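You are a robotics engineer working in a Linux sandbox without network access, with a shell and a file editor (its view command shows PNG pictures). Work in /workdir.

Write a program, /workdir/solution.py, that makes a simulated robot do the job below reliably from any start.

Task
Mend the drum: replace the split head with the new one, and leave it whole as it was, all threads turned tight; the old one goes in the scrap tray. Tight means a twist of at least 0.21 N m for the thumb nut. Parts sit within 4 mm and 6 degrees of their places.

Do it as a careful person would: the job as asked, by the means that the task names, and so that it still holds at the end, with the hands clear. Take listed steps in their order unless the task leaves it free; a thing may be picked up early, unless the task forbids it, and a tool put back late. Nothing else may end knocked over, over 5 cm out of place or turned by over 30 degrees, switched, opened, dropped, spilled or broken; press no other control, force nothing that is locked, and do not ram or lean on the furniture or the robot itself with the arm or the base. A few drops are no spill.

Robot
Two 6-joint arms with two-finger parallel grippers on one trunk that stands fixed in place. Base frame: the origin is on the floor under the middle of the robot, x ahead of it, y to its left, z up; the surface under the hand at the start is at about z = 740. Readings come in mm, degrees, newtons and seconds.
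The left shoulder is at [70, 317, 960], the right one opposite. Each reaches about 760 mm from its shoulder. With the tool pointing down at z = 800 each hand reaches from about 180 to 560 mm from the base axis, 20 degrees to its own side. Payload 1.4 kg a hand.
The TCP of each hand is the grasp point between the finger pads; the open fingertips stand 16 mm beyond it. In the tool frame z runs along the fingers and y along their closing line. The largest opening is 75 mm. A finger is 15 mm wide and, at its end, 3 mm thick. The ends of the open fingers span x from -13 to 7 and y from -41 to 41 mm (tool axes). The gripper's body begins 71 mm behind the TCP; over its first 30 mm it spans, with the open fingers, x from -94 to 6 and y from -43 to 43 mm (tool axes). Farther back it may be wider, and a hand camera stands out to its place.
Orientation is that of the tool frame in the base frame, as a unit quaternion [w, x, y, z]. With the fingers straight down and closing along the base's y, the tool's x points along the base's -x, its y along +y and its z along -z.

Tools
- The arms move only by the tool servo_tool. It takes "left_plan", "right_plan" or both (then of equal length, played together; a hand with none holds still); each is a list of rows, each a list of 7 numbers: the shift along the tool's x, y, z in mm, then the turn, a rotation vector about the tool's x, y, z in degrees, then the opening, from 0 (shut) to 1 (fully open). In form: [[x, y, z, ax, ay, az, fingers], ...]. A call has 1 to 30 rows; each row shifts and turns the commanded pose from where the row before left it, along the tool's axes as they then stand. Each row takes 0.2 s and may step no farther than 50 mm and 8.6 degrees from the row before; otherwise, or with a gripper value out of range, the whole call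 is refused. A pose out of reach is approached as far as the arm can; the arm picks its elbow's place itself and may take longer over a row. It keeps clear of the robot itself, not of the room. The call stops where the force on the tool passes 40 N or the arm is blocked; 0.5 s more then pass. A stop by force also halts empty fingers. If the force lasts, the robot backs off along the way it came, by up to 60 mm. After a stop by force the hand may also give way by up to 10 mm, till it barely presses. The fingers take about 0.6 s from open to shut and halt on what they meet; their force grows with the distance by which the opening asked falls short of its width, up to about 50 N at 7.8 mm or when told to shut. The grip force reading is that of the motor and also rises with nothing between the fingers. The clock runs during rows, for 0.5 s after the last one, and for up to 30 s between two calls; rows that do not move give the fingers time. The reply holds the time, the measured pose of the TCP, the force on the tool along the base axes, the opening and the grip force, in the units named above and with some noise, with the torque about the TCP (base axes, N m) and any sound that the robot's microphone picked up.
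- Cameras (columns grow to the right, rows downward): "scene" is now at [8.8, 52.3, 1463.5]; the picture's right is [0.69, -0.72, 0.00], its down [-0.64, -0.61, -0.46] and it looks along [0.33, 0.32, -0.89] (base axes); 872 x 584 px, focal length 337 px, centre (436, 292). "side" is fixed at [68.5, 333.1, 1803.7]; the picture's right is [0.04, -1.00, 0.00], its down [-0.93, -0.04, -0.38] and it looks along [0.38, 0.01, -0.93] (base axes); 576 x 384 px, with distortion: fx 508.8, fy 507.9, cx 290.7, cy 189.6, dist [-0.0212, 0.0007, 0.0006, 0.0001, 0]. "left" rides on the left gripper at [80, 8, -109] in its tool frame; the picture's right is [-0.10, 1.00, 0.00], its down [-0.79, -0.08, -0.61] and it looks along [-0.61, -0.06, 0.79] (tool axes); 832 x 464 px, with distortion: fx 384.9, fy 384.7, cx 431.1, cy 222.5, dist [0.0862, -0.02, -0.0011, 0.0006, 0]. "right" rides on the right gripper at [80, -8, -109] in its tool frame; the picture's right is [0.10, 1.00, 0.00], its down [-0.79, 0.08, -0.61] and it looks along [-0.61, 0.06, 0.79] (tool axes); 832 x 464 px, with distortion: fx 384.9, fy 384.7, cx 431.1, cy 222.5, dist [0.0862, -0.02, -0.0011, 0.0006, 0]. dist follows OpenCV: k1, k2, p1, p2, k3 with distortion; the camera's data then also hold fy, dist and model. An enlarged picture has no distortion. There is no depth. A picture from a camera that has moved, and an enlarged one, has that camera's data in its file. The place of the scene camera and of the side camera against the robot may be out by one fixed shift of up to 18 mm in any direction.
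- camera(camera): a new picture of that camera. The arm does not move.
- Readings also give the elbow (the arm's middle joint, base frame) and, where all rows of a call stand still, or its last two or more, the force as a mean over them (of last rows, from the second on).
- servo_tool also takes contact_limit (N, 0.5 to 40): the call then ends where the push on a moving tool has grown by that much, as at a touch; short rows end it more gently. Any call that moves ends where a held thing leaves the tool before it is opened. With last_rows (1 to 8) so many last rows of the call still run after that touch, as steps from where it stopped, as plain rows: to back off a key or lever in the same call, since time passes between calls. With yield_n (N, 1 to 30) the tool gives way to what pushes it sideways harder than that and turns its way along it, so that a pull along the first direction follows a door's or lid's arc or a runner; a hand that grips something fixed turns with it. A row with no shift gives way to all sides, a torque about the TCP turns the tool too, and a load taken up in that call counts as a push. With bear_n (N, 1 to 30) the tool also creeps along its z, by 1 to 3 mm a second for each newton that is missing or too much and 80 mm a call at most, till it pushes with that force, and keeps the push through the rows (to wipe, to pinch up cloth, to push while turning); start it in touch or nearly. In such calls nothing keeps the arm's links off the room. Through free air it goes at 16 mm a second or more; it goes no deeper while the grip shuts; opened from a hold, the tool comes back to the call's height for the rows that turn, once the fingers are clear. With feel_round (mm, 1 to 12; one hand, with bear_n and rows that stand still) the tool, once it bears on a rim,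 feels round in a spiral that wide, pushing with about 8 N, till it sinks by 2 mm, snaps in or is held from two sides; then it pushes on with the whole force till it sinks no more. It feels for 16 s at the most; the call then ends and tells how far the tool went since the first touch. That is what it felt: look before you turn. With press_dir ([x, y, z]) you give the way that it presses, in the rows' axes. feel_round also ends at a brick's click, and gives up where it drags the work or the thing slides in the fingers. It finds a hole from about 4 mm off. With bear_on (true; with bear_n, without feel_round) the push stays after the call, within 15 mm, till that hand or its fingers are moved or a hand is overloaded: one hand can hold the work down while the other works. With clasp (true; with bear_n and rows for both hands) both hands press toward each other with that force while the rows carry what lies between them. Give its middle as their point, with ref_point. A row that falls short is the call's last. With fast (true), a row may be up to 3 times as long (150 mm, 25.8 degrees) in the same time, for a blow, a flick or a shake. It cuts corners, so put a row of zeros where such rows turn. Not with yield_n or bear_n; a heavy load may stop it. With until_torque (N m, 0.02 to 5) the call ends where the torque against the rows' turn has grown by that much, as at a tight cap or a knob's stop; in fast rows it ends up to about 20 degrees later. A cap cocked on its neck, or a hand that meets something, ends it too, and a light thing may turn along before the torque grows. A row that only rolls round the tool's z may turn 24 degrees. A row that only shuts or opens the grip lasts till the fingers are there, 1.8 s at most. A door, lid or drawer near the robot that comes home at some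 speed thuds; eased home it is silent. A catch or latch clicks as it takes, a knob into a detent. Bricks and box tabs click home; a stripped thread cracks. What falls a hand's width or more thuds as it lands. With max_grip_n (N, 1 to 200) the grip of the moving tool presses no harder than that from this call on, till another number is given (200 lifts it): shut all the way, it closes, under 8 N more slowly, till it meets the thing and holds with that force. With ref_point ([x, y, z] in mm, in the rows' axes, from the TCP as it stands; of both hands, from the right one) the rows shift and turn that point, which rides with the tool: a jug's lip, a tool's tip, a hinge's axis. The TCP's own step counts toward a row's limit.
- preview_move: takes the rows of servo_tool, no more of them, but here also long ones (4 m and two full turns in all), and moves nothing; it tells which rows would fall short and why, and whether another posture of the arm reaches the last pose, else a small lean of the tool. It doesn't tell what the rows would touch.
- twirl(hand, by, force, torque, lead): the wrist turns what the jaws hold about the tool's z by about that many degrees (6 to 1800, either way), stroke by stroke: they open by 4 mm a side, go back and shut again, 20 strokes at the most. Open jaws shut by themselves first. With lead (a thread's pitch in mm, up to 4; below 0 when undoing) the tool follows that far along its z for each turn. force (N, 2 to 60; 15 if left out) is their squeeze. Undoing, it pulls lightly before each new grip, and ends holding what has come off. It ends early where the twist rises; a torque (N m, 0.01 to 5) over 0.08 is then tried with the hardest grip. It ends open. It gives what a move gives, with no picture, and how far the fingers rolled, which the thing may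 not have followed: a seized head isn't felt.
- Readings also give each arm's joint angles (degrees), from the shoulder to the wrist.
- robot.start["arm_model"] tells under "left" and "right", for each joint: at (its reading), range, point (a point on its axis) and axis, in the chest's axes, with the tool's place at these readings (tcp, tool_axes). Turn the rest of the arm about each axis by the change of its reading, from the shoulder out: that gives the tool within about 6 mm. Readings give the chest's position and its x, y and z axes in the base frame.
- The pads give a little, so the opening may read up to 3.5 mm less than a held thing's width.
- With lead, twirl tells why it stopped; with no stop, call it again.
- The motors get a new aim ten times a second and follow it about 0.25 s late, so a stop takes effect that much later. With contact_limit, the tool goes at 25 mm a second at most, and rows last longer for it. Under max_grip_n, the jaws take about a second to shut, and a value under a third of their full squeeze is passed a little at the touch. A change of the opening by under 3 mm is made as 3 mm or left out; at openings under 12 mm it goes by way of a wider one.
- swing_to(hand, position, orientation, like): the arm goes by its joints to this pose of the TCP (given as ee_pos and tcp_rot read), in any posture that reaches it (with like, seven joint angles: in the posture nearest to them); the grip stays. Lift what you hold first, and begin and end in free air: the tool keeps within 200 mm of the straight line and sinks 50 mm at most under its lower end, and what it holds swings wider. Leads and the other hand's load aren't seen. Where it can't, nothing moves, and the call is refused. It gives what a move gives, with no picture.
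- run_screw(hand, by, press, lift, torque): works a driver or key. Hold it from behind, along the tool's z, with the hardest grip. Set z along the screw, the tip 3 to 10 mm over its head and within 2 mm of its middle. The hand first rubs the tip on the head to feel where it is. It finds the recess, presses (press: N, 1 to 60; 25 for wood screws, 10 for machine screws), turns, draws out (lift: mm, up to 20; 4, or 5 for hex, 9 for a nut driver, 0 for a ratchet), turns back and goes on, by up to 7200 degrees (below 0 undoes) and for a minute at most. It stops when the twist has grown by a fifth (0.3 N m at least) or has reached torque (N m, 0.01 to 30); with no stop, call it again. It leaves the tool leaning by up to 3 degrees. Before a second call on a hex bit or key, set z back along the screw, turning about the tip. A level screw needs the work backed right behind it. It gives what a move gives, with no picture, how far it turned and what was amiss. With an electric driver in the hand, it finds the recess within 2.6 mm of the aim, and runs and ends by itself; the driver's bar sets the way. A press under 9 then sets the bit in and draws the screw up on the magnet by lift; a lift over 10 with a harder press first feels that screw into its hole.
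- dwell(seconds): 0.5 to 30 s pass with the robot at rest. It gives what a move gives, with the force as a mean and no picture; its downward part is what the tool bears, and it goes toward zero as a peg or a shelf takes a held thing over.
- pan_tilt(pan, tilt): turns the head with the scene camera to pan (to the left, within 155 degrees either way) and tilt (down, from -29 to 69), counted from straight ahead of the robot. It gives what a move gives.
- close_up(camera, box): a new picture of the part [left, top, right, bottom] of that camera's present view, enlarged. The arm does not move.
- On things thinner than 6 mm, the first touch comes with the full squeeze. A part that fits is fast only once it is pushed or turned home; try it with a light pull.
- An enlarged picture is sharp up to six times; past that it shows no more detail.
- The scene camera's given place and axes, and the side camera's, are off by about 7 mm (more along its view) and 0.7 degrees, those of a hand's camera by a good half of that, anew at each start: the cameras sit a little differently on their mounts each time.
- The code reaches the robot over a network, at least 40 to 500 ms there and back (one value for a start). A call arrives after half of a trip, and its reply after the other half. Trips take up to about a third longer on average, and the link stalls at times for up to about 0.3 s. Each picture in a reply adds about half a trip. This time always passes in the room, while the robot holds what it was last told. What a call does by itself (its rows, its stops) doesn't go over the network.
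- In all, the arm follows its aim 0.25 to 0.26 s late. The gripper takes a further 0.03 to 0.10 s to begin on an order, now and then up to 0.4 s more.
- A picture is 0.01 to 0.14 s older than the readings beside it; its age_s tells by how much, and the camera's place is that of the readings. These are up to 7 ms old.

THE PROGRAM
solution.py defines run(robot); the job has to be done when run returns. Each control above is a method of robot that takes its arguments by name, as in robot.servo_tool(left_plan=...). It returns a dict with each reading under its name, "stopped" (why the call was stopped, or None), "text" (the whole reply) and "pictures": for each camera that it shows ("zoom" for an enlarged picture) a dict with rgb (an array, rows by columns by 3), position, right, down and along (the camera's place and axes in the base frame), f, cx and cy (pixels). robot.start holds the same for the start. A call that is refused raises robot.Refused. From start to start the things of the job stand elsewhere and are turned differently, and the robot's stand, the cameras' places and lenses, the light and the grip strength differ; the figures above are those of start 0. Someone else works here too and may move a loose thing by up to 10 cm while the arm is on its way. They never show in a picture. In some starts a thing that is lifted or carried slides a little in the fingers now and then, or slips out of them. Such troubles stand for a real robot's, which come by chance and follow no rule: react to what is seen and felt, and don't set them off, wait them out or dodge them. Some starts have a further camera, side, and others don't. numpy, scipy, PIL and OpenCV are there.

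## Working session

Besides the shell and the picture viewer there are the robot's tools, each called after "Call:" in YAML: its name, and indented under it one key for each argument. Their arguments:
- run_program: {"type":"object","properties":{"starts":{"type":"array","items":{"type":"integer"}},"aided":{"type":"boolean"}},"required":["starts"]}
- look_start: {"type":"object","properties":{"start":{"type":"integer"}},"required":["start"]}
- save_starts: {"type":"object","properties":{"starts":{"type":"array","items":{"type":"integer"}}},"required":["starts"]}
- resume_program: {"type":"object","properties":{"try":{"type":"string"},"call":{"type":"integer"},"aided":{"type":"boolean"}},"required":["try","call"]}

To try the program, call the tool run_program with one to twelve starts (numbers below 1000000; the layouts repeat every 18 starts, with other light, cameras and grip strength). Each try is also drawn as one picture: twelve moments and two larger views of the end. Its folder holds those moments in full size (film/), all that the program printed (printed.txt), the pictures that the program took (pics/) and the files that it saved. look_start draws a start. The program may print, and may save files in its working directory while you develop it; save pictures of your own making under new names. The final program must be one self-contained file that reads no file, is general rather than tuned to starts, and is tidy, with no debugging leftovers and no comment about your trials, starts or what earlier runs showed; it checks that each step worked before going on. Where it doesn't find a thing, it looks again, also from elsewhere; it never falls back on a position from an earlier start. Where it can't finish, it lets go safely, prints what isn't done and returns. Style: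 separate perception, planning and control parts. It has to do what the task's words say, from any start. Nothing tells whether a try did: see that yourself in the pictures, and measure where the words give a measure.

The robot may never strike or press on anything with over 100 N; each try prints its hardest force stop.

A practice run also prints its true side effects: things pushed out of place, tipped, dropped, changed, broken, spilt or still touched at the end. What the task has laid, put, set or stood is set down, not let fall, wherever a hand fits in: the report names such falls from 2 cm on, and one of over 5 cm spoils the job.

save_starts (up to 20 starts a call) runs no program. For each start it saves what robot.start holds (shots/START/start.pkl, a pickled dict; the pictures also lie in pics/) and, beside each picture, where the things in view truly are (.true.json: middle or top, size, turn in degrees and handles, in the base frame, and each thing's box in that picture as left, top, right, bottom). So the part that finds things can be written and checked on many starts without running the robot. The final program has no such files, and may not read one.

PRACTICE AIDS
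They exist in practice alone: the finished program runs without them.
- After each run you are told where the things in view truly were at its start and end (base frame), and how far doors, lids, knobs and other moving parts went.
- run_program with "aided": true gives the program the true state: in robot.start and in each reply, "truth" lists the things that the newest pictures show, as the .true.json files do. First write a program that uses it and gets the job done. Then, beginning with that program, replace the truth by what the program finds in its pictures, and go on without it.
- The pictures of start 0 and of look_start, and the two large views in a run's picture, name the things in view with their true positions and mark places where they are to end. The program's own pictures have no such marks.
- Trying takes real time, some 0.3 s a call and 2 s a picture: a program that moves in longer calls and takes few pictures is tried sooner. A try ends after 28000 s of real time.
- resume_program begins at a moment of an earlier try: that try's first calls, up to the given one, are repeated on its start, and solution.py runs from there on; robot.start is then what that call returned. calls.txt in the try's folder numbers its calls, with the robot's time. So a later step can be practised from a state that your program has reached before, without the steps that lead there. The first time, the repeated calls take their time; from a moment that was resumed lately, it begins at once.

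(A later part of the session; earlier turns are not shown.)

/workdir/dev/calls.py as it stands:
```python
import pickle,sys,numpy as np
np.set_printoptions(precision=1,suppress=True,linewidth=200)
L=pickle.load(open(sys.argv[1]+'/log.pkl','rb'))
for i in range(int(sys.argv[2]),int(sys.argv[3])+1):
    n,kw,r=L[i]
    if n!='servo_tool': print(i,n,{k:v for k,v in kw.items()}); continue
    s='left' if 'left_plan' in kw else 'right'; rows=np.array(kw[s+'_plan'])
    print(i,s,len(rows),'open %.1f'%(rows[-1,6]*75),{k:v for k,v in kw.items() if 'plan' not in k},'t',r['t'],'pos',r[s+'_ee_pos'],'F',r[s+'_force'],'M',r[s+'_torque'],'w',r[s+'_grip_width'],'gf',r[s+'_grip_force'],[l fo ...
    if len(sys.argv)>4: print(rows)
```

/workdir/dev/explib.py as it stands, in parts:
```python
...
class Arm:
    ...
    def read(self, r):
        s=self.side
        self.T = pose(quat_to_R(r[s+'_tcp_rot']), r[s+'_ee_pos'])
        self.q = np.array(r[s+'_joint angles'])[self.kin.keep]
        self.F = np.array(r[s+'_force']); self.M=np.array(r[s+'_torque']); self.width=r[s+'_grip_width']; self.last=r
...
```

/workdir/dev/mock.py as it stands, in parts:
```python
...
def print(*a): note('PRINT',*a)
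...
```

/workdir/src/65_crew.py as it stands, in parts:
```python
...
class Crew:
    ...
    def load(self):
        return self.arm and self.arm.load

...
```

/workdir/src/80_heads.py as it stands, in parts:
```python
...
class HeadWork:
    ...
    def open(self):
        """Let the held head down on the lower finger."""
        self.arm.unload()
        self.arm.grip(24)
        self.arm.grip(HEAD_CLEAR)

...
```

```bash
cd /workdir && python3 - <<'E'
import pickle,numpy as np
L=pickle.load(open('runs/023_start41/log.pkl','rb'))
for k in range(940,1000):
    t=L[k][2].get('truth')
    if t is None: continue
    th=t['things'] if isinstance(t,dict) else t
    print(k,L[k][0],[(x['centre'],x['yaw']) for x in th if x['name']=='thumb nut' and x['centre'][1]<-120],[(x['centre'],x['yaw']) for x in th if 'shell' in x['name']])
E
awk '/MISHAP # 957/{f=1} f{print; n++} n>40{exit}' runs/023_start41/notes.txt | grep "stroke\|twist" | cut -c1-160; awk '/CHECKPOINT 7/{f=1} f' runs/023_start41/notes.txt | grep "stroke\|twist\|NUT" | cut -c1-160 | head -50
```

```text
940 servo_tool [([350.0, -165.0, 831.0], -17.0)] [([347.0, -66.0, 783.0], -133.0)]
941 servo_tool [([350.0, -165.0, 831.0], -71.0)] [([347.0, -66.0, 783.0], -133.0)]
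942 close_up [([350.0, -165.0, 831.0], -71.0)] [([347.0, -66.0, 783.0], -133.0)]
943 servo_tool [([350.0, -165.0, 831.0], -126.0)] [([347.0, -66.0, 783.0], -133.0)]
944 close_up [([350.0, -165.0, 831.0], -126.0)] [([347.0, -66.0, 783.0], -133.0)]
945 servo_tool [([350.0, -165.0, 831.0], 179.0)] [([347.0, -66.0, 783.0], -133.0)]
946 close_up [([350.0, -165.0, 831.0], 179.0)] [([347.0, -66.0, 783.0], -133.0)]
947 servo_tool [([350.0, -165.0, 831.0], 133.0)] [([347.0, -66.0, 783.0], -133.0)]
948 close_up [([350.0, -165.0, 831.0], 133.0)] [([347.0, -66.0, 783.0], -133.0)]
949 servo_tool [([350.0, -165.0, 831.0], 133.0)] [([347.0, -66.0, 783.0], -133.0)]
950 servo_tool [([350.0, -165.0, 831.0], 133.0)] [([347.0, -66.0, 783.0], -133.0)]
951 camera [([350.0, -165.0, 831.0], 133.0)] [([347.0, -66.0, 783.0], -133.0)]
952 servo_tool [([350.0, -165.0, 831.0], 133.0)] [([347.0, -66.0, 783.0], -133.0)]
953 servo_tool [([350.0, -165.0, 830.0], 81.0)] [([347.0, -66.0, 783.0], -133.0)]
954 close_up [([350.0, -165.0, 830.0], 81.0)] [([347.0, -66.0, 783.0], -133.0)]
955 servo_tool [([350.0, -165.0, 830.0], 54.0)] [([347.0, -66.0, 783.0], -133.0)]
956 close_up [([350.0, -165.0, 830.0], 53.0)] [([347.0, -66.0, 783.0], -133.0)]
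957 servo_tool [([350.0, -165.0, 830.0], 53.0)] [([347.0, -66.0, 783.0], -133.0)]
958 servo_tool [([350.0, -165.0, 830.0], 53.0)] [([347.0, -66.0, 783.0], -133.0)]
959 servo_tool [([350.0, -165.0, 830.0], 53.0)] [([347.0, -66.0, 783.0], -133.0)]
960 servo_tool [([350.0, -165.0, 830.0], 53.0)] [([347.0, -66.0, 783.0], -133.0)]
961 swing_to [([350.0, -165.0, 830.0], 53.0)] [([347.0, -66.0, 783.0], -133.0)]
962 servo_tool [([350.0, -165.0, 830.0], 53.0)] []
963 close_up [([350.0, -165.0, 830.0], 53.0)] []
964 pan_tilt [([350.0, -165.0, 830.0], 53.0)] []
965 close_up [([350.0, -165.0, 830.0], 53.0)] []
966 close_up [([350.0, -165.0, 830.0], 53.0)] []
967 swing_to [([350.0, -165.0, 830.0], 53.0)] []
968 servo_tool [([350.0, -165.0, 830.0], 53.0)] [([347.0, -66.0, 783.0], -133.0)]
969 camera [([350.0, -165.0, 830.0], 53.0)] [([347.0, -66.0, 783.0], -133.0)]
970 servo_tool [([350.0, -165.0, 830.0], 53.0)] [([347.0, -66.0, 783.0], -133.0)]
971 servo_tool [([350.0, -165.0, 830.0], 53.0)] [([347.0, -66.0, 783.0], -133.0)]
972 camera [([350.0, -165.0, 830.0], 53.0)] [([347.0, -66.0, 783.0], -133.0)]
973 servo_tool [([350.0, -165.0, 830.0], 53.0)] [([347.0, -66.0, 783.0], -133.0)]
974 servo_tool [([350.0, -165.0, 830.0], 53.0)] [([347.0, -66.0, 783.0], -133.0)]
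975 camera [([350.0, -165.0, 830.0], 53.0)] [([347.0, -66.0, 783.0], -133.0)]
976 servo_tool [([350.0, -165.0, 830.0], 53.0)] [([347.0, -66.0, 783.0], -133.0)]
977 servo_tool [([350.0, -165.0, 830.0], 53.0)] [([347.0, -66.0, 783.0], -133.0)]
978 pan_tilt [([350.0, -165.0, 830.0], 53.0)] [([347.0, -66.0, 783.0], -133.0)]
979 close_up [([350.0, -165.0, 830.0], 53.0)] [([347.0, -66.0, 783.0], -133.0)]
980 servo_tool [([350.0, -165.0, 830.0], 52.0)] [([347.0, -66.0, 783.0], -133.0)]
981 close_up [([350.0, -165.0, 830.0], 52.0)] [([347.0, -66.0, 783.0], -133.0)]
982 servo_tool [([350.0, -165.0, 830.0], 51.0)] [([347.0, -66.0, 783.0], -133.0)]
983 close_up [([350.0, -165.0, 830.0], 51.0)] [([347.0, -66.0, 783.0], -133.0)]
984 servo_tool [([350.0, -165.0, 830.0], 51.0)] [([347.0, -66.0, 783.0], -133.0)]
985 close_up [([350.0, -165.0, 830.0], 50.0)] [([347.0, -66.0, 783.0], -133.0)]
986 servo_tool [([350.0, -165.0, 830.0], 50.0)] [([347.0, -66.0, 783.0], -133.0)]
987 servo_tool [([350.0, -165.0, 830.0], 50.0)] [([347.0, -66.0, 783.0], -133.0)]
988 servo_tool [([350.0, -165.0, 830.0], 50.0)] [([347.0, -66.0, 783.0], -133.0)]
989 camera [([350.0, -165.0, 830.0], 50.0)] [([347.0, -66.0, 783.0], -133.0)]
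990 swing_to [([350.0, -165.0, 830.0], 50.0)] [([347.0, -66.0, 783.0], -133.0)]
991 servo_tool [([350.0, -165.0, 830.0], 50.0)] []
992 close_up [([350.0, -165.0, 830.0], 50.0)] []
993 close_up [([350.0, -165.0, 830.0], 50.0)] []
994 close_up [([350.0, -165.0, 830.0], 50.0)] []
995 close_up [([350.0, -165.0, 830.0], 50.0)] []
996 close_up [([350.0, -165.0, 830.0], 50.0)] []
997 servo_tool [([350.0, -165.0, 830.0], 50.0)] []
MISHAP # 957 _send < play < stroke < tighten < tighten_nuts | stopped in row 11 (right hand): the held thing left the tool; the commanded pose is now the measur
   stroke -2.3 -> 0.00 True homing [-0.  0.] end miss [1.15 0.02 0.55] w 27.9 Mz -0.18 F [2.1 1.8 2.2]
   stroke -1.5 -> 0.00  homing [-0.  0.] end miss [-0.1   0.5   0.07] w 27.9 Mz 0.39 F [-3.  -0.4 -0.1]
   twist 0.39 true [350, -165, 830] 52 0 true [347, -66, 783] -133 0
   stroke -1.8 -> 0.00  homing [-0.  0.] end miss [-0.17  0.47  0.1 ] w 27.9 Mz 0.43 F [-1.8 -1.9 -0.4]
   twist 0.43 true [350, -165, 830] 51 0 true [347, -66, 783] -133 0
   stroke -2.0 -> 0.00  homing [-0.  0.] end miss [-0.16  0.33  0.15] w 27.9 Mz 0.43 F [-3.7 -2.5 -0.1]
   twist 0.43 true [350, -165, 830] 51 0 true [347, -66, 783] -133 0
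   stroke -1.7 -> 0.00  homing [-0.  0.] end miss [-1.37  0.44 -0.24] w 27.9 Mz 0.46 F [-1.1 -2.9 -1. ]
   twist 0.46 true [350, -165, 830] 50 0 true [347, -66, 783] -133 0
NUT 0 right 8 -74 136 t 1730.8
   stroke -54.3 -> 0.80  homing [ 0. -0.] end miss [-1.25 -0.53  0.43] w 27.9 Mz 0.05 F [-2.4 -2.3  0. ]
   stroke -54.5 -> 0.65  homing [ 0. -0.] end miss [ 1.26  1.03 -0.6 ] w 27.9 Mz 0.04 F [-6.9 -3.4 -0.6]
   stroke -54.6 -> 0.50  homing [ 0. -0.] end miss [-0.39 -0.92  0.76] w 27.9 Mz 0.07 F [7.2 3.6 0.6]
   stroke -46.6 -> 0.37  homing [ 0. -0.] end miss [-0.67 -0.2   0.44] w 27.9 Mz 0.06 F [5.4 2.5 0.2]
   stroke -54.9 -> 0.22  homing [-0. -0.] end miss [ 1.12 -0.04  0.96] w 27.6 Mz 0.08 F [-6.2 -4.1 -2.2]
   stroke -49.4 -> 0.08 True homing [-0. -0.] end miss [ 0.55  0.5  -0.1 ] w 27.6 Mz -0.09 F [-0.3 -0.3 -0.5]
   stroke -3.4 -> 0.07  homing [-0. -0.] end miss [-0.47 -0.74  0.14] w 27.6 Mz 0.29 F [6.8 2.9 1. ]
   twist 0.29 true [446, -62, 830] 2 0 true [347, -66, 783] -132 0
   stroke -3.2 -> 0.06  homing [-0. -0.] end miss [ 0.17 -0.45 -0.27] w 27.6 Mz 0.35 F [3.8 2.4 0.5]
   twist 0.35 true [446, -62, 830] -1 0 true [347, -66, 783] -132 0
   stroke -3.0 -> 0.05  homing [-0. -0.] end miss [-0.12 -0.79  0.28] w 27.6 Mz 0.41 F [4.5 3.2 1.2]
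   twist 0.41 true [446, -62, 830] -4 0 true [347, -66, 783] -132 0
   stroke -2.8 -> 0.04  homing [-0. -0.] end miss [ 0.3  -0.63  0.  ] w 27.6 Mz 0.42 F [-3.3 -2.9 -0.9]
   twist 0.42 true [446, -62, 830] -7 0 true [347, -66, 783] -132 0
   stroke -2.7 -> 0.04  homing [-0. -0.] end miss [-0.09 -1.04 -0.01] w 27.6 Mz 0.42 F [-0.1 -0.5 -1.4]
   twist 0.42 true [446, -62, 830] -9 0 true [347, -66, 783] -132 0
   stroke -2.7 -> 0.03  homing [-0. -0.] end miss [ 0.24 -0.95  0.15] w 27.9 Mz 0.47 F [-5.9 -3.5  0.2]
   twist 0.47 true [446, -62, 830] -12 0 true [347, -66, 783] -132 0
NUT 2 left 0 -167 43 t 1413.1
   stroke -54.2 -> 0.80  homing [-0.02  0.52] end miss [ 1.95 -0.04  0.04] w 27.9 Mz 0.13 F [-2.1  3.9 -0.5]
   stroke -54.5 -> 0.65  homing [-0.02  0.35] end miss [-1.13 -1.4   0.22] w 27.9 Mz 0.14 F [-1.   1.8  0. ]
   stroke -54.2 -> 0.50  homing [-0.01  0.33] end miss [-1.43 -0.51 -0.38] w 27.9 Mz 0.14 F [ 2.6 -5.1  1.2]
   stroke -45.9 -> 0.37  homing [-0.01  0.16] end miss [1.6  0.12 0.28] w 27.9 Mz 0.2 F [ 0.7 -5.7  1. ]
   stroke -14.8 -> 0.33 True homing [-0.01  0.25] end miss [-0.77 -0.09  1.09] w 27.9 Mz -0.06 F [ 1.9 -1.9  0.8]
   stroke -1.9 -> 0.33  homing [-0.    0.04] end miss [0.39 0.42 0.29] w 27.9 Mz 0.62 F [-1.9  2.3  0.2]
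   twist 0.62 true [248, -70, 831] 147 0 true [347, -66, 783] -133 0
NUT 1 left 0 -148 62 t 1885.7
   stroke -54.8 -> 0.80  homing [0. 0.] end miss [ 1.87 -0.33  0.24] w 27.9 Mz 0.08 F [-2.9  2.3  0. ]
   stroke -55.2 -> 0.65  homing [0. 0.] end miss [-0.34 -0.9  -0.02] w 27.9 Mz 0.13 F [-1.1  3.   0.2]
   stroke -55.3 -> 0.49  homing [0. 0.] end miss [-0.73 -0.61 -0.03] w 27.9 Mz 0.11 F [ 0.7 -0.3  0.4]
   stroke -45.0 -> 0.37  homing [0. 0.] end miss [ 1.22 -0.8   0.06] w 27.9 Mz 0.07 F [ 2.7 -4.7  0.8]
   stroke -52.5 -> 0.22 True homing [0. 0.] end miss [-0.57 -0.36  1.36] w 27.9 Mz -0.09 F [ 1.4 -1.3 -0.9]
   stroke -4.0 -> 0.21  homing [0. 0.] end miss [ 0.4  -0.43  0.23] w 27.9 Mz 0.23 F [-3.   2.9 -0.4]
   twist 0.23 true [343, 33, 830] -12 0 true [347, -66, 783] -133 0
   stroke -3.7 -> 0.20  homing [0. 0.] end miss [-0.12 -0.41  0.28] w 27.9 Mz 0.3 F [-3.4  2.4 -0.2]
   twist 0.3 true [343, 33, 830] -16 0 true [347, -66, 783] -133 0
   stroke -3.4 -> 0.19  homing [0. 0.] end miss [-0.01 -0.65  0.24] w 27.9 Mz 0.32 F [-1.8  1.2  0. ]
   twist 0.32 true [343, 33, 830] -19 0 true [347, -66, 783] -133 0
   stroke -3.3 -> 0.18  homing [0. 0.] end miss [-0.11 -0.52  0.31] w 27.9 Mz 0.4 F [-3.1  2.7  0.2]
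   twist 0.4 true [343, 33, 830] -22 0 true [347, -66, 783] -133 0
   stroke -3.1 -> 0.17  homing [0. 0.] end miss [-0.03 -0.68  0.27] w 27.9 Mz 0.37 F [-4.4  3.3 -0.2]
   twist 0.37 true [343, 33, 830] -25 0 true [347, -66, 783] -133 0
   stroke -3.0 -> 0.16  homing [0. 0.] end miss [-0.14 -0.77  0.23] w 27.9 Mz 0.44 F [-2.6  2.6 -1.3]
   twist 0.44 true [343, 33, 830] -28 0 true [347, -66, 783] -133 0
   stroke -2.8 -> 0.16  homing [0. 0.] end miss [-0.17 -0.91  0.3 ] w 27.9 Mz 0.47 F [-3.1  1.9 -0.8]
   twist 0.47 true [343, 33, 830] -31 0 true [347, -66, 783] -133 0
NUT 3 right 0 -81 129 t 1824.0
   stroke -54.7 -> 0.80  homing [-0.  0.] end miss [ 0.99 -0.53  0.11] w 27.9 Mz 0.04 F [-2.2 -1.7  0.8]
   stroke -54.9 -> 0.65  homing [-0.  0.] end miss [-0.49 -0.93  0.28] w 27.9 Mz -0.01 F [-2.1 -1.6 -1.6]Traceback (most recent call last):
  File "<stdin>", line 4, in <module>
IndexError: list index out of range
```

```bash
cd /workdir && cat > dev/tight.py <<'E'
import glob,re,sys,numpy as np
for f in sorted(glob.glob(f'runs/{sys.argv[1]}*/notes.txt')):
    t=open(f).read()
    if 'CHECKPOINT 7' not in t: continue
    for blk in t.split('CHECKPOINT 7')[1].split('\nNUT ')[1:]:
        head=blk.split('\n')[0].split()
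        S=re.findall(r'stroke (\S+) -> (\S+) (True)?.*Mz (\S+)',blk)
        free=[float(m) for a,u,tw,m in S if abs(float(a))>30 and not tw]
        T=re.findall(r'twist (\S+)(?: true \[.*?\] (\S+) \S+ true \[.*?\] (\S+))?',blk)
        small=[a for a,u,tw,m in S if abs(float(a))<9 and not tw]
        s=' '.join(f'{m}' + (f'({(int(n)-int(d)-int(T[0][1])+int(T[0][2])+180)%360-180},{int(d)-int(T[0][2])})' if n else '') for m,n,d in T)
        print(f[5:16],head[0],head[1][0],'%2s'%head[2],'free %.2f'%np.median(free) if free else 'free  -  ',S[-1][1] if S else '',s)
E
python3 dev/tight.py 023 | cut -c1-200
```

```text
023_start39 2 r  0 free 0.07 0.04 0.33(0,0) 0.37(-3,0) 0.45(-5,0) 0.35(-7,-1) 0.44(-8,-2)
023_start39 0 l  0 free 0.17 0.30 0.42(0,0) 0.78(0,-1)
023_start39 1 l  0 free 0.05 0.10 0.05(0,0) 0.03(-6,0) 0.43(-85,-1) 0.45(-87,-1) 0.46(-88,-1)
023_start39 3 l 36 free 0.10 0.20 0.21(0,0) 0.25(-4,0) 0.24(-7,0) 0.27(-10,0) 0.29(-14,0) 0.31(-17,0) 0.38(-20,0) 0.45(-23,0)
023_start41 0 r  8 free 0.06 0.03 0.29(0,0) 0.35(-3,0) 0.41(-6,0) 0.42(-9,0) 0.42(-11,0) 0.47(-14,0)
023_start41 2 l  0 free 0.14 0.33 0.62(0,0)
023_start41 1 l  0 free 0.10 0.16 0.23(0,0) 0.3(-4,0) 0.32(-7,0) 0.4(-10,0) 0.37(-13,0) 0.44(-16,0) 0.47(-19,0)
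023_start41 3 r  0 free 0.06 0.08 
023_start41 3 r  0 free  -   0.00 0.39(0,0) 0.43(-1,0) 0.43(-1,0) 0.46(-2,0)
023_start42 1 l  0 free 0.08 0.00 0.43(0,0) 0.43(-3,0) 0.43(-5,0) 0.44(-7,0) 0.37(-9,0) 0.34(-10,0) 0.34(-10,-1) 0.42(-11,-1)
023_start42 3 r  0 free 0.14 0.30 0.46(0,0)
023_start42 0 r 24 free 0.10 0.18 0.42(0,0) 0.38(-1,0) 0.44(-4,0) 0.45(-6,0) 0.46(-9,0)
023_start42 2 l  0 free 0.09 0.14 0.48(0,0)
023_start43 2 r  0 free 0.07 0.00 0.36(0,0) 0.31(-2,0) 0.42(-4,0) 0.39(-5,0) 0.46(-7,0)
023_start43 2 r  0 free  -   0.00 0.43(0,0) 0.39(-2,0) 0.44(-3,0) 0.41(-5,0) 0.4(-6,0) 0.38(-7,0) 0.43(-9,0) 0.42(-9,-1)
023_start43 0 l  0 free 0.17 0.30 0.3(0,0) 0.41(0,0) 0.56(0,0)
023_start43 1 l  0 free 0.05 0.35 
023_start43 1 l  0 free 0.13 0.12 0.4(0,0) 0.49(-2,0)
023_start43 3 l 36 free 0.09 0.21 0.13(0,0) 0.15(-4,0) 0.14(-8,0) 0.24(-11,0) 0.27(-14,0) 0.29(-17,0) 0.29(-20,0) 0.37(-23,0)
023_start46 0 l  0 free 0.10 0.00 0.53(0,0)
023_start46 2 r  0 free 0.21 0.34 0.47(0,0)
023_start46 3 r 36 free 0.06 0.19 0.26(0,0) 0.27(-3,0) 0.32(-6,0) 0.38(-9,0) 0.42(-11,0) 0.43(-13,0) 0.48(-16,0)
023_start46 1 l  0 free 0.07 0.16 0.21(0,0) 0.28(-4,0) 0.26(-7,0) 0.24(-11,0) 0.35(-13,-1) 0.37(-16,-1) 0.36(-19,-1) 0.4(-22,-1)
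023_start47 0 r 36 free 0.07 0.00 0.19(0,0) 0.11(-4,0) 0.15(-8,0) 0.16(-12,0) 0.19(-16,0) 0.17(-20,0) 0.17(-24,0) 0.14(-28,0) 0.16(126,0) 0.12(121,0) 0.15(116,0) 0.09(111,0) 0.15(106,0) 0.16(101,0) 0.
023_start47 2 l  0 free 0.14 0.31 0.22(0,0) 0.17(-3,0) 0.19(-7,0) 0.18(-10,0) 0.14(-13,0) 0.18(-17,0) 0.11(-21,0) 0.18(-24,0) 0.56(-57,0)
023_start47 1 l  0 free 0.09 0.17 0.24(0,0) 0.33(-2,0) 0.34(-4,0) 0.34(-6,0) 0.34(-7,0) 0.36(-9,0) 0.36(-10,0) 0.42(-11,0)
023_start47 3 r  0 free 0.09 0.14 0.46(0,0)
023_start49 2 r  0 free 0.17 0.37 0.44(0,0)
023_start49 0 l  0 free 0.06 0.43 0.2(0,0) 0.52(0,0)
023_start49 1 l  0 free 0.05 0.48 0.35(0,0) 0.28(-3,0) 0.29(-5,0) 0.29(-7,0) 0.36(-8,0) 0.41(-8,0) 0.44(-8,0) 0.56(-8,0)
023_start49 3 l 36 free 0.08 0.37 0.52(0,0)
023_start53 0 r  8 free 0.09 0.04 0.4(0,0) 0.39(-4,0) 0.43(-7,0) 0.49(-10,0)
023_start53 2 r  0 free 0.17 0.33 0.32(0,0) 0.46(0,0)
023_start53 3 r  0 free 0.07 0.17 0.32(0,0) 0.31(-3,0) 0.33(-7,0) 0.33(-10,0) 0.44(-12,0) 0.45(-15,0) 0.47(-17,0)
023_start53 1 l  0 free 0.07 0.15 0.49(0,0)
```

```bash
cd /workdir && python3 dev/calls.py runs/023_start44 143 152 | cut -c1-230;  python3 dev/calls.py runs/023_start44 145 145 v | cut -c1-230; sed -n 143,148p runs/023_start44/calls.txt | cut -c1-150; python3 dev/calls.py runs/023_start38 484 489 | cut -c1-230; python3 dev/calls.py runs/023_start38 486 486 v | cut -c1-230; python3 - <<'E'
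import pickle,numpy as np
for run,a,b,near in (('44',135,154,(512,20)),('38',476,490,None)):
  L=pickle.load(open(f'runs/023_start{run}/log.pkl','rb'))
  for k in range(a,b):
    t=L[k][2].get('truth')
    if t is None: continue
    th=t['things'] if isinstance(t,dict) else t
    print(k,L[k][0],[(x['centre'],x['yaw'],x['tilt']) for x in th if x['name']=='thumb nut' and x['centre'][2]>833],[(x['centre'],x['yaw']) for x in th if 'shell' in x['name']])
E
```

```text
143 camera {'camera': 'left'}
144 left 4 open 42.0 {} t 261.3 pos [517.5, 15.3, 859.9] F [2.7, -0.9, 1.9] M [0.07, 0.04, -0.01] w 42.3 gf 0.1 []
145 left 10 open 24.0 {'fast': True} t 264.6 pos [515.8, 26.0, 858.4] F [-1.0, 6.9, -2.1] M [0.01, 0.02, -0.18] w 26.1 gf 14.4 []
146 left 3 open 42.0 {'fast': True} t 266.0 pos [510.0, 11.1, 874.4] F [-4.9, 5.8, -0.7] M [0.09, -0.02, 0.02] w 42.0 gf 0.1 []
147 left 6 open 42.0 {'fast': True} t 267.8 pos [510.3, 14.7, 877.8] F [-1.8, 0.4, -0.7] M [0.01, 0.03, 0.03] w 42.0 gf 0.2 []
148 camera {'camera': 'left'}
149 left 5 open 42.0 {} t 271.4 pos [504.3, 29.9, 859.4] F [7.1, -4.5, -1.2] M [0.06, 0.07, 0.09] w 42.0 gf 0.0 []
150 left 8 open 24.0 {'fast': False} t 273.8 pos [503.4, 26.0, 858.4] F [-3.5, 4.1, 0.7] M [-0.04, -0.03, -0.5] w 27.8 gf 29.6 []
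151 left 5 open 24.0 {} t 275.4 pos [502.8, 28.3, 868.0] F [0.0, 0.2, -2.9] M [-0.06, -0.08, 0.01] w 27.8 gf 29.0 []
152 left 4 open 24.0 {} t 276.8 pos [501.3, 28.3, 886.4] F [0.4, 1.2, -2.0] M [-0.05, -0.04, -0.01] w 27.8 gf 29.4 []
145 left 10 open 24.0 {'fast': True} t 264.6 pos [515.8, 26.0, 858.4] F [-1.0, 6.9, -2.1] M [0.01, 0.02, -0.18] w 26.1 gf 14.4 []
[[  0.    0.    0.    0.    0.    0.    0.3]
 [  0.    0.    0.    0.    0.    0.    0.3]
 [ -9.4  -1.7  -9.9  -7.5  -0.1  -8.2   0.3]
 [ -0.9  -2.1   0.  -12.5  -0.3 -17.6   0.3]
 [ -0.7  -2.1   0.3 -12.5  -0.3 -17.6   0.3]
 [ -0.5  -2.1   0.5 -12.5  -0.3 -17.7   0.3]
 [  3.4  -2.    6.6 -13.    0.7 -17.4   0.3]
 [  0.4  -1.6   0.6 -12.6  -0.3 -17.7   0.3]
 [  0.3  -0.4   0.3  -6.3  -0.2  -8.9   0.3]
 [  0.    0.    0.    0.   -0.    0.    0.3]]
143 258.9 s camera
144 261.3 s servo_tool
145 264.6 s servo_tool
146 266.0 s servo_tool
147 267.8 s servo_tool
148 267.9 s camera
484 camera {'camera': 'right'}
485 right 3 open 42.0 {} t 869.5 pos [483.1, -33.9, 857.4] F [-6.0, -3.5, -1.4] M [0.04, -0.01, 0.04] w 41.9 gf 0.1 []
486 right 8 open 24.0 {'fast': True} t 871.9 pos [485.1, -9.1, 862.1] F [4.8, 9.2, -0.6] M [-0.13, 0.18, -0.71] w 28.2 gf 35.9 []
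487 right 3 open 42.0 {'fast': True} t 873.3 pos [480.0, -30.4, 872.3] F [-0.8, 1.6, -2.1] M [0.16, 0.03, 0.03] w 42.2 gf 0.8 []
488 right 3 open 42.0 {'fast': True} t 874.5 pos [483.2, -34.5, 876.4] F [-5.5, -4.9, -0.1] M [0.05, -0.02, 0.02] w 42.1 gf 0.1 []
489 camera {'camera': 'right'}
486 right 8 open 24.0 {'fast': True} t 871.9 pos [485.1, -9.1, 862.1] F [4.8, 9.2, -0.6] M [-0.13, 0.18, -0.71] w 28.2 gf 35.9 []
[[  0.    0.    0.    0.    0.    0.    0.3]
 [  0.    0.    0.    0.    0.    0.    0.3]
 [ -4.9   0.3 -10.3  -4.7   0.7 -10.8   0.3]
 [ -0.1  -1.4  -0.1  -6.1   0.  -21.8   0.3]
 [ -0.2  -1.4  -0.1  -6.1   0.  -21.8   0.3]
 [ -0.1  -1.4  -0.1  -6.    0.  -21.6   0.3]
 [  0.   -0.7  -0.1  -3.    0.  -10.8   0.3]
 [  0.   -0.   -0.    0.    0.   -0.    0.3]]
135 servo_tool [([517.0, 11.0, 839.0], -94.0, 1)] [([418.0, 9.0, 783.0], -134.0)]
136 servo_tool [([517.0, 11.0, 837.0], -96.0, 0)] [([418.0, 9.0, 783.0], -134.0)]
137 servo_tool [([517.0, 11.0, 837.0], -96.0, 0)] [([418.0, 9.0, 783.0], -134.0)]
138 camera [([517.0, 11.0, 837.0], -96.0, 0)] [([418.0, 9.0, 783.0], -134.0)]
139 servo_tool [([517.0, 11.0, 837.0], -96.0, 0)] [([418.0, 9.0, 783.0], -134.0)]
140 servo_tool [([517.0, 11.0, 842.0], 34.0, 2)] [([418.0, 9.0, 783.0], -134.0)]
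141 servo_tool [([517.0, 11.0, 837.0], 34.0, 0)] [([418.0, 9.0, 783.0], -134.0)]
142 servo_tool [([517.0, 11.0, 837.0], 34.0, 0)] [([418.0, 9.0, 783.0], -134.0)]
143 camera [([517.0, 11.0, 837.0], 34.0, 0)] [([418.0, 9.0, 783.0], -134.0)]
144 servo_tool [([517.0, 11.0, 837.0], 34.0, 0)] [([418.0, 9.0, 783.0], -134.0)]
145 servo_tool [([510.0, 28.0, 837.0], 43.0, 0)] [([412.0, 13.0, 783.0], -126.0)]
146 servo_tool [([510.0, 27.0, 837.0], 43.0, 0)] [([412.0, 13.0, 783.0], -127.0)]
147 servo_tool [([510.0, 27.0, 837.0], 33.0, 0)] [([412.0, 13.0, 783.0], -127.0)]
148 camera [([510.0, 27.0, 837.0], 33.0, 0)] [([412.0, 13.0, 783.0], -127.0)]
149 servo_tool [([510.0, 27.0, 837.0], 33.0, 0)] [([412.0, 13.0, 783.0], -127.0)]
150 servo_tool [([509.0, 30.0, 837.0], 44.0, 0)] [([411.0, 13.0, 783.0], -125.0)]
151 servo_tool [([507.0, 31.0, 846.0], 44.0, 0)] [([411.0, 13.0, 783.0], -125.0)]
152 servo_tool [([506.0, 32.0, 864.0], 45.0, 1)] [([411.0, 13.0, 783.0], -125.0)]
153 close_up [([506.0, 32.0, 864.0], 45.0, 1)] [([411.0, 13.0, 783.0], -125.0)]
476 servo_tool [([487.0, -36.0, 837.0], 1.0, 0)] [([488.0, 63.0, 783.0], -46.0)]
477 servo_tool [([487.0, -36.0, 837.0], 1.0, 0)] [([488.0, 63.0, 783.0], -46.0)]
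478 camera [([487.0, -36.0, 837.0], 1.0, 0)] [([488.0, 63.0, 783.0], -46.0)]
479 servo_tool [([487.0, -36.0, 837.0], 1.0, 0)] [([488.0, 63.0, 783.0], -46.0)]
480 servo_tool [([487.0, -36.0, 837.0], 1.0, 0)] [([488.0, 63.0, 783.0], -46.0)]
481 servo_tool [([487.0, -37.0, 840.0], 172.0, 1)] [([488.0, 63.0, 783.0], -46.0)]
482 servo_tool [([487.0, -36.0, 837.0], 172.0, 0)] [([488.0, 63.0, 783.0], -46.0)]
483 servo_tool [([487.0, -36.0, 837.0], 172.0, 0)] [([488.0, 63.0, 783.0], -46.0)]
484 camera [([487.0, -36.0, 837.0], 172.0, 0)] [([488.0, 63.0, 783.0], -46.0)]
485 servo_tool [([487.0, -36.0, 837.0], 172.0, 0)] [([488.0, 63.0, 783.0], -46.0)]
486 servo_tool [([483.0, -5.0, 840.0], -124.0, 4)] [([396.0, 44.0, 789.0], 18.0)]
487 servo_tool [([484.0, -7.0, 837.0], -128.0, 0)] [([400.0, 45.0, 783.0], 13.0)]
488 servo_tool [([484.0, -7.0, 837.0], -128.0, 0)] [([400.0, 45.0, 783.0], 13.0)]
489 camera [([484.0, -7.0, 837.0], -128.0, 0)] [([400.0, 45.0, 783.0], 13.0)]
```

```bash
cd /workdir && cat > /tmp/free.py <<'E'
import pickle,numpy as np,glob,sys
for run in sorted(glob.glob('runs/023_*'))[:8]:
  L=pickle.load(open(run+'/log.pkl','rb'))
  hist={}
  for k,(n,kw,r) in enumerate(L[:520]):
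    t=r.get('truth')
    if t is None or n!='servo_tool': continue
    th=t['things'] if isinstance(t,dict) else t
    d=[x for x in th if 'shell' in x['name']]
    if not d: continue
    d=d[0]; s='left' if 'left_plan' in kw else 'right'
    for x in th:
        if x['name']=='thumb nut' and 825<x['centre'][2]<850:
            v=np.array(x['centre'][:2])-d['centre'][:2]
            if abs(np.hypot(*v)-99)>4: continue
            i=int(round((np.degrees(np.arctan2(v[1],v[0]))-d['yaw']-45)/90))%4
            rel=x['yaw']-d['yaw']; h=hist.setdefault(i,[[0,rel,x['centre'][2],k,0]])
            dy=(rel-h[-1][1]+100)%360-100
            if abs(dy)>0.5 or x['centre'][2]!=h[-1][2]: h.append([h[-1][0]+dy/360,rel,x['centre'][2],k,r[s+'_grip_width']<30])
  for i,h in hist.items():
    print(run[5:],i,' '.join('%.2f:%d%s'%(a,z-830,'g' if g else '') for a,_,z,k,g in h if a>4.9)[:170])
E
python3 /tmp/free.py
```

```text
023_start36 0 5.23:6g 5.80:6g 6.39:7g 6.38:7 6.83:7g 6.91:7g 6.91:15g
023_start36 1 5.23:6g 5.81:6g 6.40:7g 6.84:7g 6.92:7g 6.92:17g
023_start36 2 5.24:6g 5.24:6 5.82:7g 6.41:7g 6.40:7 6.84:7g 6.84:7 6.92:7g 6.92:16g
023_start36 3 5.24:6g 5.82:7g 6.41:7g 6.41:7 6.84:7g 6.92:8g 6.92:19g
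023_start38 0 5.01:6g 5.26:6g 5.51:6g 5.76:6g 6.01:7g 6.26:8g 6.26:7 6.51:7g 6.51:7 6.75:7g 6.76:7 6.92:9g 6.92:7 7.01:9g 7.01:15g
023_start38 1 5.24:6g 5.82:6g 6.41:7g 6.84:7g 6.92:7g
023_start38 2 5.24:6g 5.82:7g 5.82:7 6.40:7g 6.84:7g 6.93:7g 6.93:16g
023_start38 3 5.19:6g 5.66:6g 6.13:7g 6.61:10g 6.61:7 6.61:10g 6.61:7
023_start39 0 5.21:6g 5.79:6g 6.37:7g 6.83:7g 6.84:7 6.92:7g 6.92:18g
023_start39 1 5.03:6g 5.39:6g 5.39:6 5.76:6g 6.12:7g 6.49:8g 6.49:7 6.82:7g 6.90:7g 6.90:12g
023_start39 2 5.23:6g 5.81:7g 6.39:7g 6.83:7g 6.82:7 6.91:7g
023_start39 3 5.23:6g 5.82:7g 6.40:7g 6.84:7g 6.84:7 6.93:7g 6.93:17g
023_start41 0 5.23:6g 5.81:6g 6.40:7g 6.84:7g 6.92:7g 6.92:17g
023_start41 1 5.24:6g 5.83:6g 6.41:7g 6.84:7g 6.84:7 6.92:7g 6.93:12g
023_start41 2 5.24:6g 5.82:7g 6.40:7g 6.84:7g 6.92:7g 6.92:16g
023_start41 3 5.24:6g 5.24:6 5.82:7g 6.40:7g 6.40:7 6.84:7g 6.84:7 6.93:7g 6.93:15g
023_start42 0 5.24:6g 5.82:6g 5.82:7 6.41:7g 6.41:7 6.86:7g 6.85:7 6.94:7g 6.94:16g
023_start42 1 5.01:6g 5.43:6g 5.85:7g 6.26:8g 6.27:7 6.68:7g 6.86:7g 6.86:7 6.95:10g
023_start42 2 5.24:6g 5.82:7g 6.40:7g 6.84:7g 6.92:7g 6.92:17g
023_start42 3 5.23:6g 5.81:7g 6.39:7g 6.84:7g 6.92:7g 6.92:19g
023_start43 0 5.25:6g 5.83:7g 6.42:7g 6.41:7 6.84:7g 6.93:7g 6.93:16g
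023_start43 1 4.98:6g 5.31:6g 5.65:6g 5.98:7g 6.31:8g 6.31:7 6.64:8g 6.64:7 6.86:10g 6.85:7 6.93:7g 6.93:16g
023_start43 2 5.24:6g 5.83:7g 6.41:7g 6.85:7g 6.92:7g 6.93:17g
023_start43 3 5.23:6g 5.81:7g 6.40:7g 6.84:7g 6.84:7 6.92:7g 6.92:18g
023_start44 0 5.26:6g 5.85:7g 6.43:7g 6.43:7 6.86:7g 6.86:7 6.95:7g 6.95:18g
023_start44 1 5.03:6g 5.39:6g 5.75:6g 6.11:9g 6.11:7 6.47:12g 6.47:7 6.47:7g 6.47:7 6.44:7 6.47:7g 6.47:16g
023_start44 2 5.24:6g 5.83:7g 6.41:7g 6.41:7 6.86:7g 6.86:7 6.94:7g 6.94:17g
023_start44 3 5.23:6g 5.81:7g 6.39:7g 6.83:7g 6.83:7 6.91:7g 6.91:18g
023_start46 0 5.26:6g 5.84:7g 6.42:7g 6.43:7 6.85:7g 6.93:8g 6.94:19g
023_start46 1 4.98:6g 5.31:6g 5.64:6g 5.98:7g 6.31:9g 6.32:7 6.65:7g 6.87:10g 6.86:7 6.95:9g 6.95:15g
023_start46 2 5.24:6g 5.83:7g 6.41:7g 6.84:7g 6.92:7g 6.92:16g
023_start46 3 5.25:6g 5.84:7g 6.42:7g 6.84:7g 6.92:7g 6.93:17g
```

```bash
cd /workdir && cat > dev/creep.py <<'E'
import glob,re,sys,numpy as np
for f in sorted(glob.glob(f'runs/{sys.argv[1]}*/notes.txt')):
    out=[];last=None;first=None;cur='start'
    for l in open(f):
        if l.startswith(('NUT','CHECKPOINT','PICK')):
            if last is not None and first is not None:
                d=last-first
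                if np.hypot(*d[:2])>3.5 or abs(d[2])>3: out.append(f'{cur}:({d[0]:.0f},{d[1]:.0f},{d[2]:.0f})')
            first=last; w=l.split(); cur=''.join(w[:2])+w[2][0]+w[3] if w[0]=='NUT' else w[0][0]+w[1]
        m=re.match(r' look drum .* est \[(.*?)\] (\S+)',l)
        if m:
            last=np.array([*map(float,m[1].split()),float(m[2])]); first=last if first is None else first
    print(f[5:16],' '.join(out))
E
python3 dev/creep.py 023 | cut -c1-260; grep -A200 "^NUT 0" runs/023_start47/notes.txt | grep "stroke\|look drum\|NUT" | head -52 | cut -c1-150 | awk 'NR%1==0' | sed 's/sup.*est/est/; s/end miss//' | tail -40
```

```text
023_start36 C1:(13,-11,-1) NUT2l0:(0,-4,0)
023_start38 C1:(6,-5,-0) NUT1l0:(-4,1,-1)
023_start39 C1:(-6,-2,0) NUT3l36:(4,-0,-0) NUT2r0:(1,-5,5) C3:(-2,5,1) NUT0l0:(2,4,2) NUT1l0:(-6,-6,-6) NUT3l36:(3,2,-0) NUT2r0:(3,-3,4)
023_start41 C1:(8,7,0) NUT1l0:(4,3,1)
023_start42 C1:(-3,-10,-0) NUT0r16:(4,0,1) NUT3r0:(-4,-0,-1) NUT1l0:(2,4,1)
023_start43 C1:(-0,-10,-0) NUT3l36:(4,2,1) NUT0l0:(2,3,1) Pthird:(-1,4,-1) NUT1l0:(1,1,-26) NUT1l0:(-2,-1,26)
023_start44 C1:(12,-7,-0) NUT0l36:(-5,6,8) NUT1l0:(0,5,-2) NUT2l0:(-4,-5,4) NUT3r0:(3,-6,-4)
023_start46 C1:(9,8,-0) NUT2r0:(3,-3,-1) NUT0l0:(1,5,2)
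023_start47 C1:(-9,4,0) NUT0l36:(12,6,-10) NUT0l36:(0,13,-5) NUT1l0:(4,20,13) NUT2l0:(-17,-4,13) NUT3r0:(16,-30,-16) NUT0l36:(4,6,1) NUT1l0:(2,9,3) NUT2l0:(-2,-4,2) NUT3r0:(11,-13,-12) NUT0r36:(2,-3,-1)
023_start49 NUT2r0:(4,-5,-4) C3:(-2,3,1) NUT0l0:(2,4,3) NUT2r0:(-2,8,-8)
023_start50 C1:(10,-6,0) NUT0l36:(4,7,3) NUT3r0:(4,-9,-6)
023_start53 C1:(10,1,0) NUT1l0:(2,3,1)
   stroke 139.6 -> 1.55  homing [-0.42  0.32]  [3.7  2.28 0.21] w 27.7 Mz -0.11 F [-9.3 10.2 -0.3]
 look drum l 0.4 # 73 est [413.3   2.7] -1.4 true [418, 8, 783] -136 0
   stroke 139.7 -> 1.94  homing [-0.79  0.58]  [ 3.26  1.95 -3.5 ] w 28.1 Mz -0.08 F [-9.   8.7  0.6]
 look drum l 0.4 # 79 est [414.1   2.7] -1.6 true [419, 10, 783] -138 0
   stroke 140.0 -> 2.33  homing [-1.58  1.26]  [ 2.75  3.13 -1.81] w 27.7 Mz -0.07 F [-0.1  0.5 -0.7]
 look drum l 0.4 # 84 est [415.7   4.2] -3.4 true [419, 10, 783] -138 0
   stroke 139.6 -> 2.72  homing [-1.63  1.38]  [ 1.84  1.64 -0.63] w 27.7 Mz -0.06 F [-8.9  8.6 -1.3]
 look drum l 0.4 # 89 est [415.7   3.9] -3.4 true [420, 12, 783] -139 0
   stroke 139.6 -> 3.11  homing [-2.25  2.09]  [ 3.85  3.8  -0.54] w 28.1 Mz -0.09 F [-7.   6.3 -2.4]
 look drum l 0.4 # 94 est [417.   5.] -5.0 true [421, 14, 783] -141 0
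   stroke 139.9 -> 3.49  homing [-2.81  2.68]  [2.32 4.62 0.43] w 27.7 Mz -0.08 F [-8.8  8.7  0. ]
 look drum l 0.4 # 100 est [418.3   5.9] -6.2 true [421, 14, 783] -141 0
   stroke 139.5 -> 3.88  homing [-3.01  2.77]  [ 2.75  2.5  -0.81] w 28.1 Mz -0.12 F [-6.7  9.7 -0.4]
 look drum l 0.4 # 105 est [418.9   6.5] -6.6 true [424, 19, 783] -145 0
   stroke 139.4 -> 4.27  homing [-3.81  4.01]  [ 2.6   0.29 -2.69] w 28.1 Mz -0.09 F [ 3.6 -3.2  0.6]
 look drum s 0.4 # 113 est [421.2  10.3] -10.4 
NUT 0 left 36 -99 31 t 232.6
 look drum l 0.4 # 121 est [419.   22.8] -15.4 true [428, 27, 783] -150 0
 look drum l 0.4 # 124 est [420.2  22.5] -15.5 true [428, 27, 783] -151 0
 look drum l 0.4 # 127 est [420.2  23. ] -15.3 true [428, 27, 783] -151 0
   stroke 129.9 -> 4.63  homing [-2.62  2.34]  [ 3.43  3.13 -1.04] w 28.1 Mz -0.04 F [-2.   2.5 -2.1]
 look drum l 0.4 # 132 est [421.5  22.3] -15.7 true [428, 27, 783] -151 0
   stroke 130.3 -> 4.99  homing [-3.04  2.6 ]  [ 2.83  3.07 -0.9 ] w 28.1 Mz -0.04 F [-5.3  5.6 -2.1]
 look drum l 0.4 # 137 est [422.5  22. ] -15.8 true [428, 27, 783] -151 0
   stroke 130.3 -> 5.35  homing [-3.56  3.19]  [ 3.42  4.19 -2.79] w 27.7 Mz -0.08 F [-9.7  8.9 -0.9]
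 look drum l 0.4 # 143 est [423.6  21.1] -16.0 true [428, 27, 783] -151 0
   stroke 130.0 -> 5.71  homing [-3.71  3.25]  [ 1.9   4.54 -1.59] w 28.1 Mz -0.07 F [-0.3  1.6 -0.1]
 look drum l 0.4 # 148 est [424.   21.1] -16.1 true [428, 27, 783] -151 0
   stroke 130.1 -> 6.08  homing [-3.74  3.39]  [ 3.01  5.   -0.82] w 28.1 Mz -0.05 F [-7.4  8.7 -1.1]
 look drum l 0.4 # 153 est [424.   20.9] -16.1 true [428, 27, 783] -151 0
   stroke 129.8 -> 6.44  homing [-3.87  3.45]  [ 2.89  6.25 -2.26] w 28.5 Mz -0.03 F [-9.6 10.  -1. ]
 look drum l 0.4 # 160 est [424.3  20.7] -16.1 true [428, 27, 783] -151 0
   stroke 129.7 -> 6.80  homing [-3.96  3.59]  [ 3.05  5.43 -1.18] w 28.1 Mz -0.02 F [-7.6  9.2 -1.9]
 look drum l 0.4 # 165 est [424.5  20.7] -16.2 true [428, 27, 783] -151 0
   stroke 59.3 -> 6.96  homing [-2.6   2.11]  [ 4.25 -0.39 -4.03] w 28.1 Mz -0.09 F [ 6.4 -3.   2.8]
 look drum l 0.4 # 170 est [424.6  21.6] -16.2 true [428, 27, 783] -151 0
   stroke 29.7 -> 6.58  homing [-0.77  0.56]  [-0.34 -1.19 -0.04] w 28.1 Mz -0.13 F [-7.4  5.9 -0.7]
 look drum l 0.4 # 177 est [421.2  23.7] -15.5 true [428, 27, 783] -151 0
NUT 1 left 0 -130 80 t 370.3
 look drum l 0.4 # 188 est [421.7  23.6] -15.4 true [428, 27, 783] -151 0
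```

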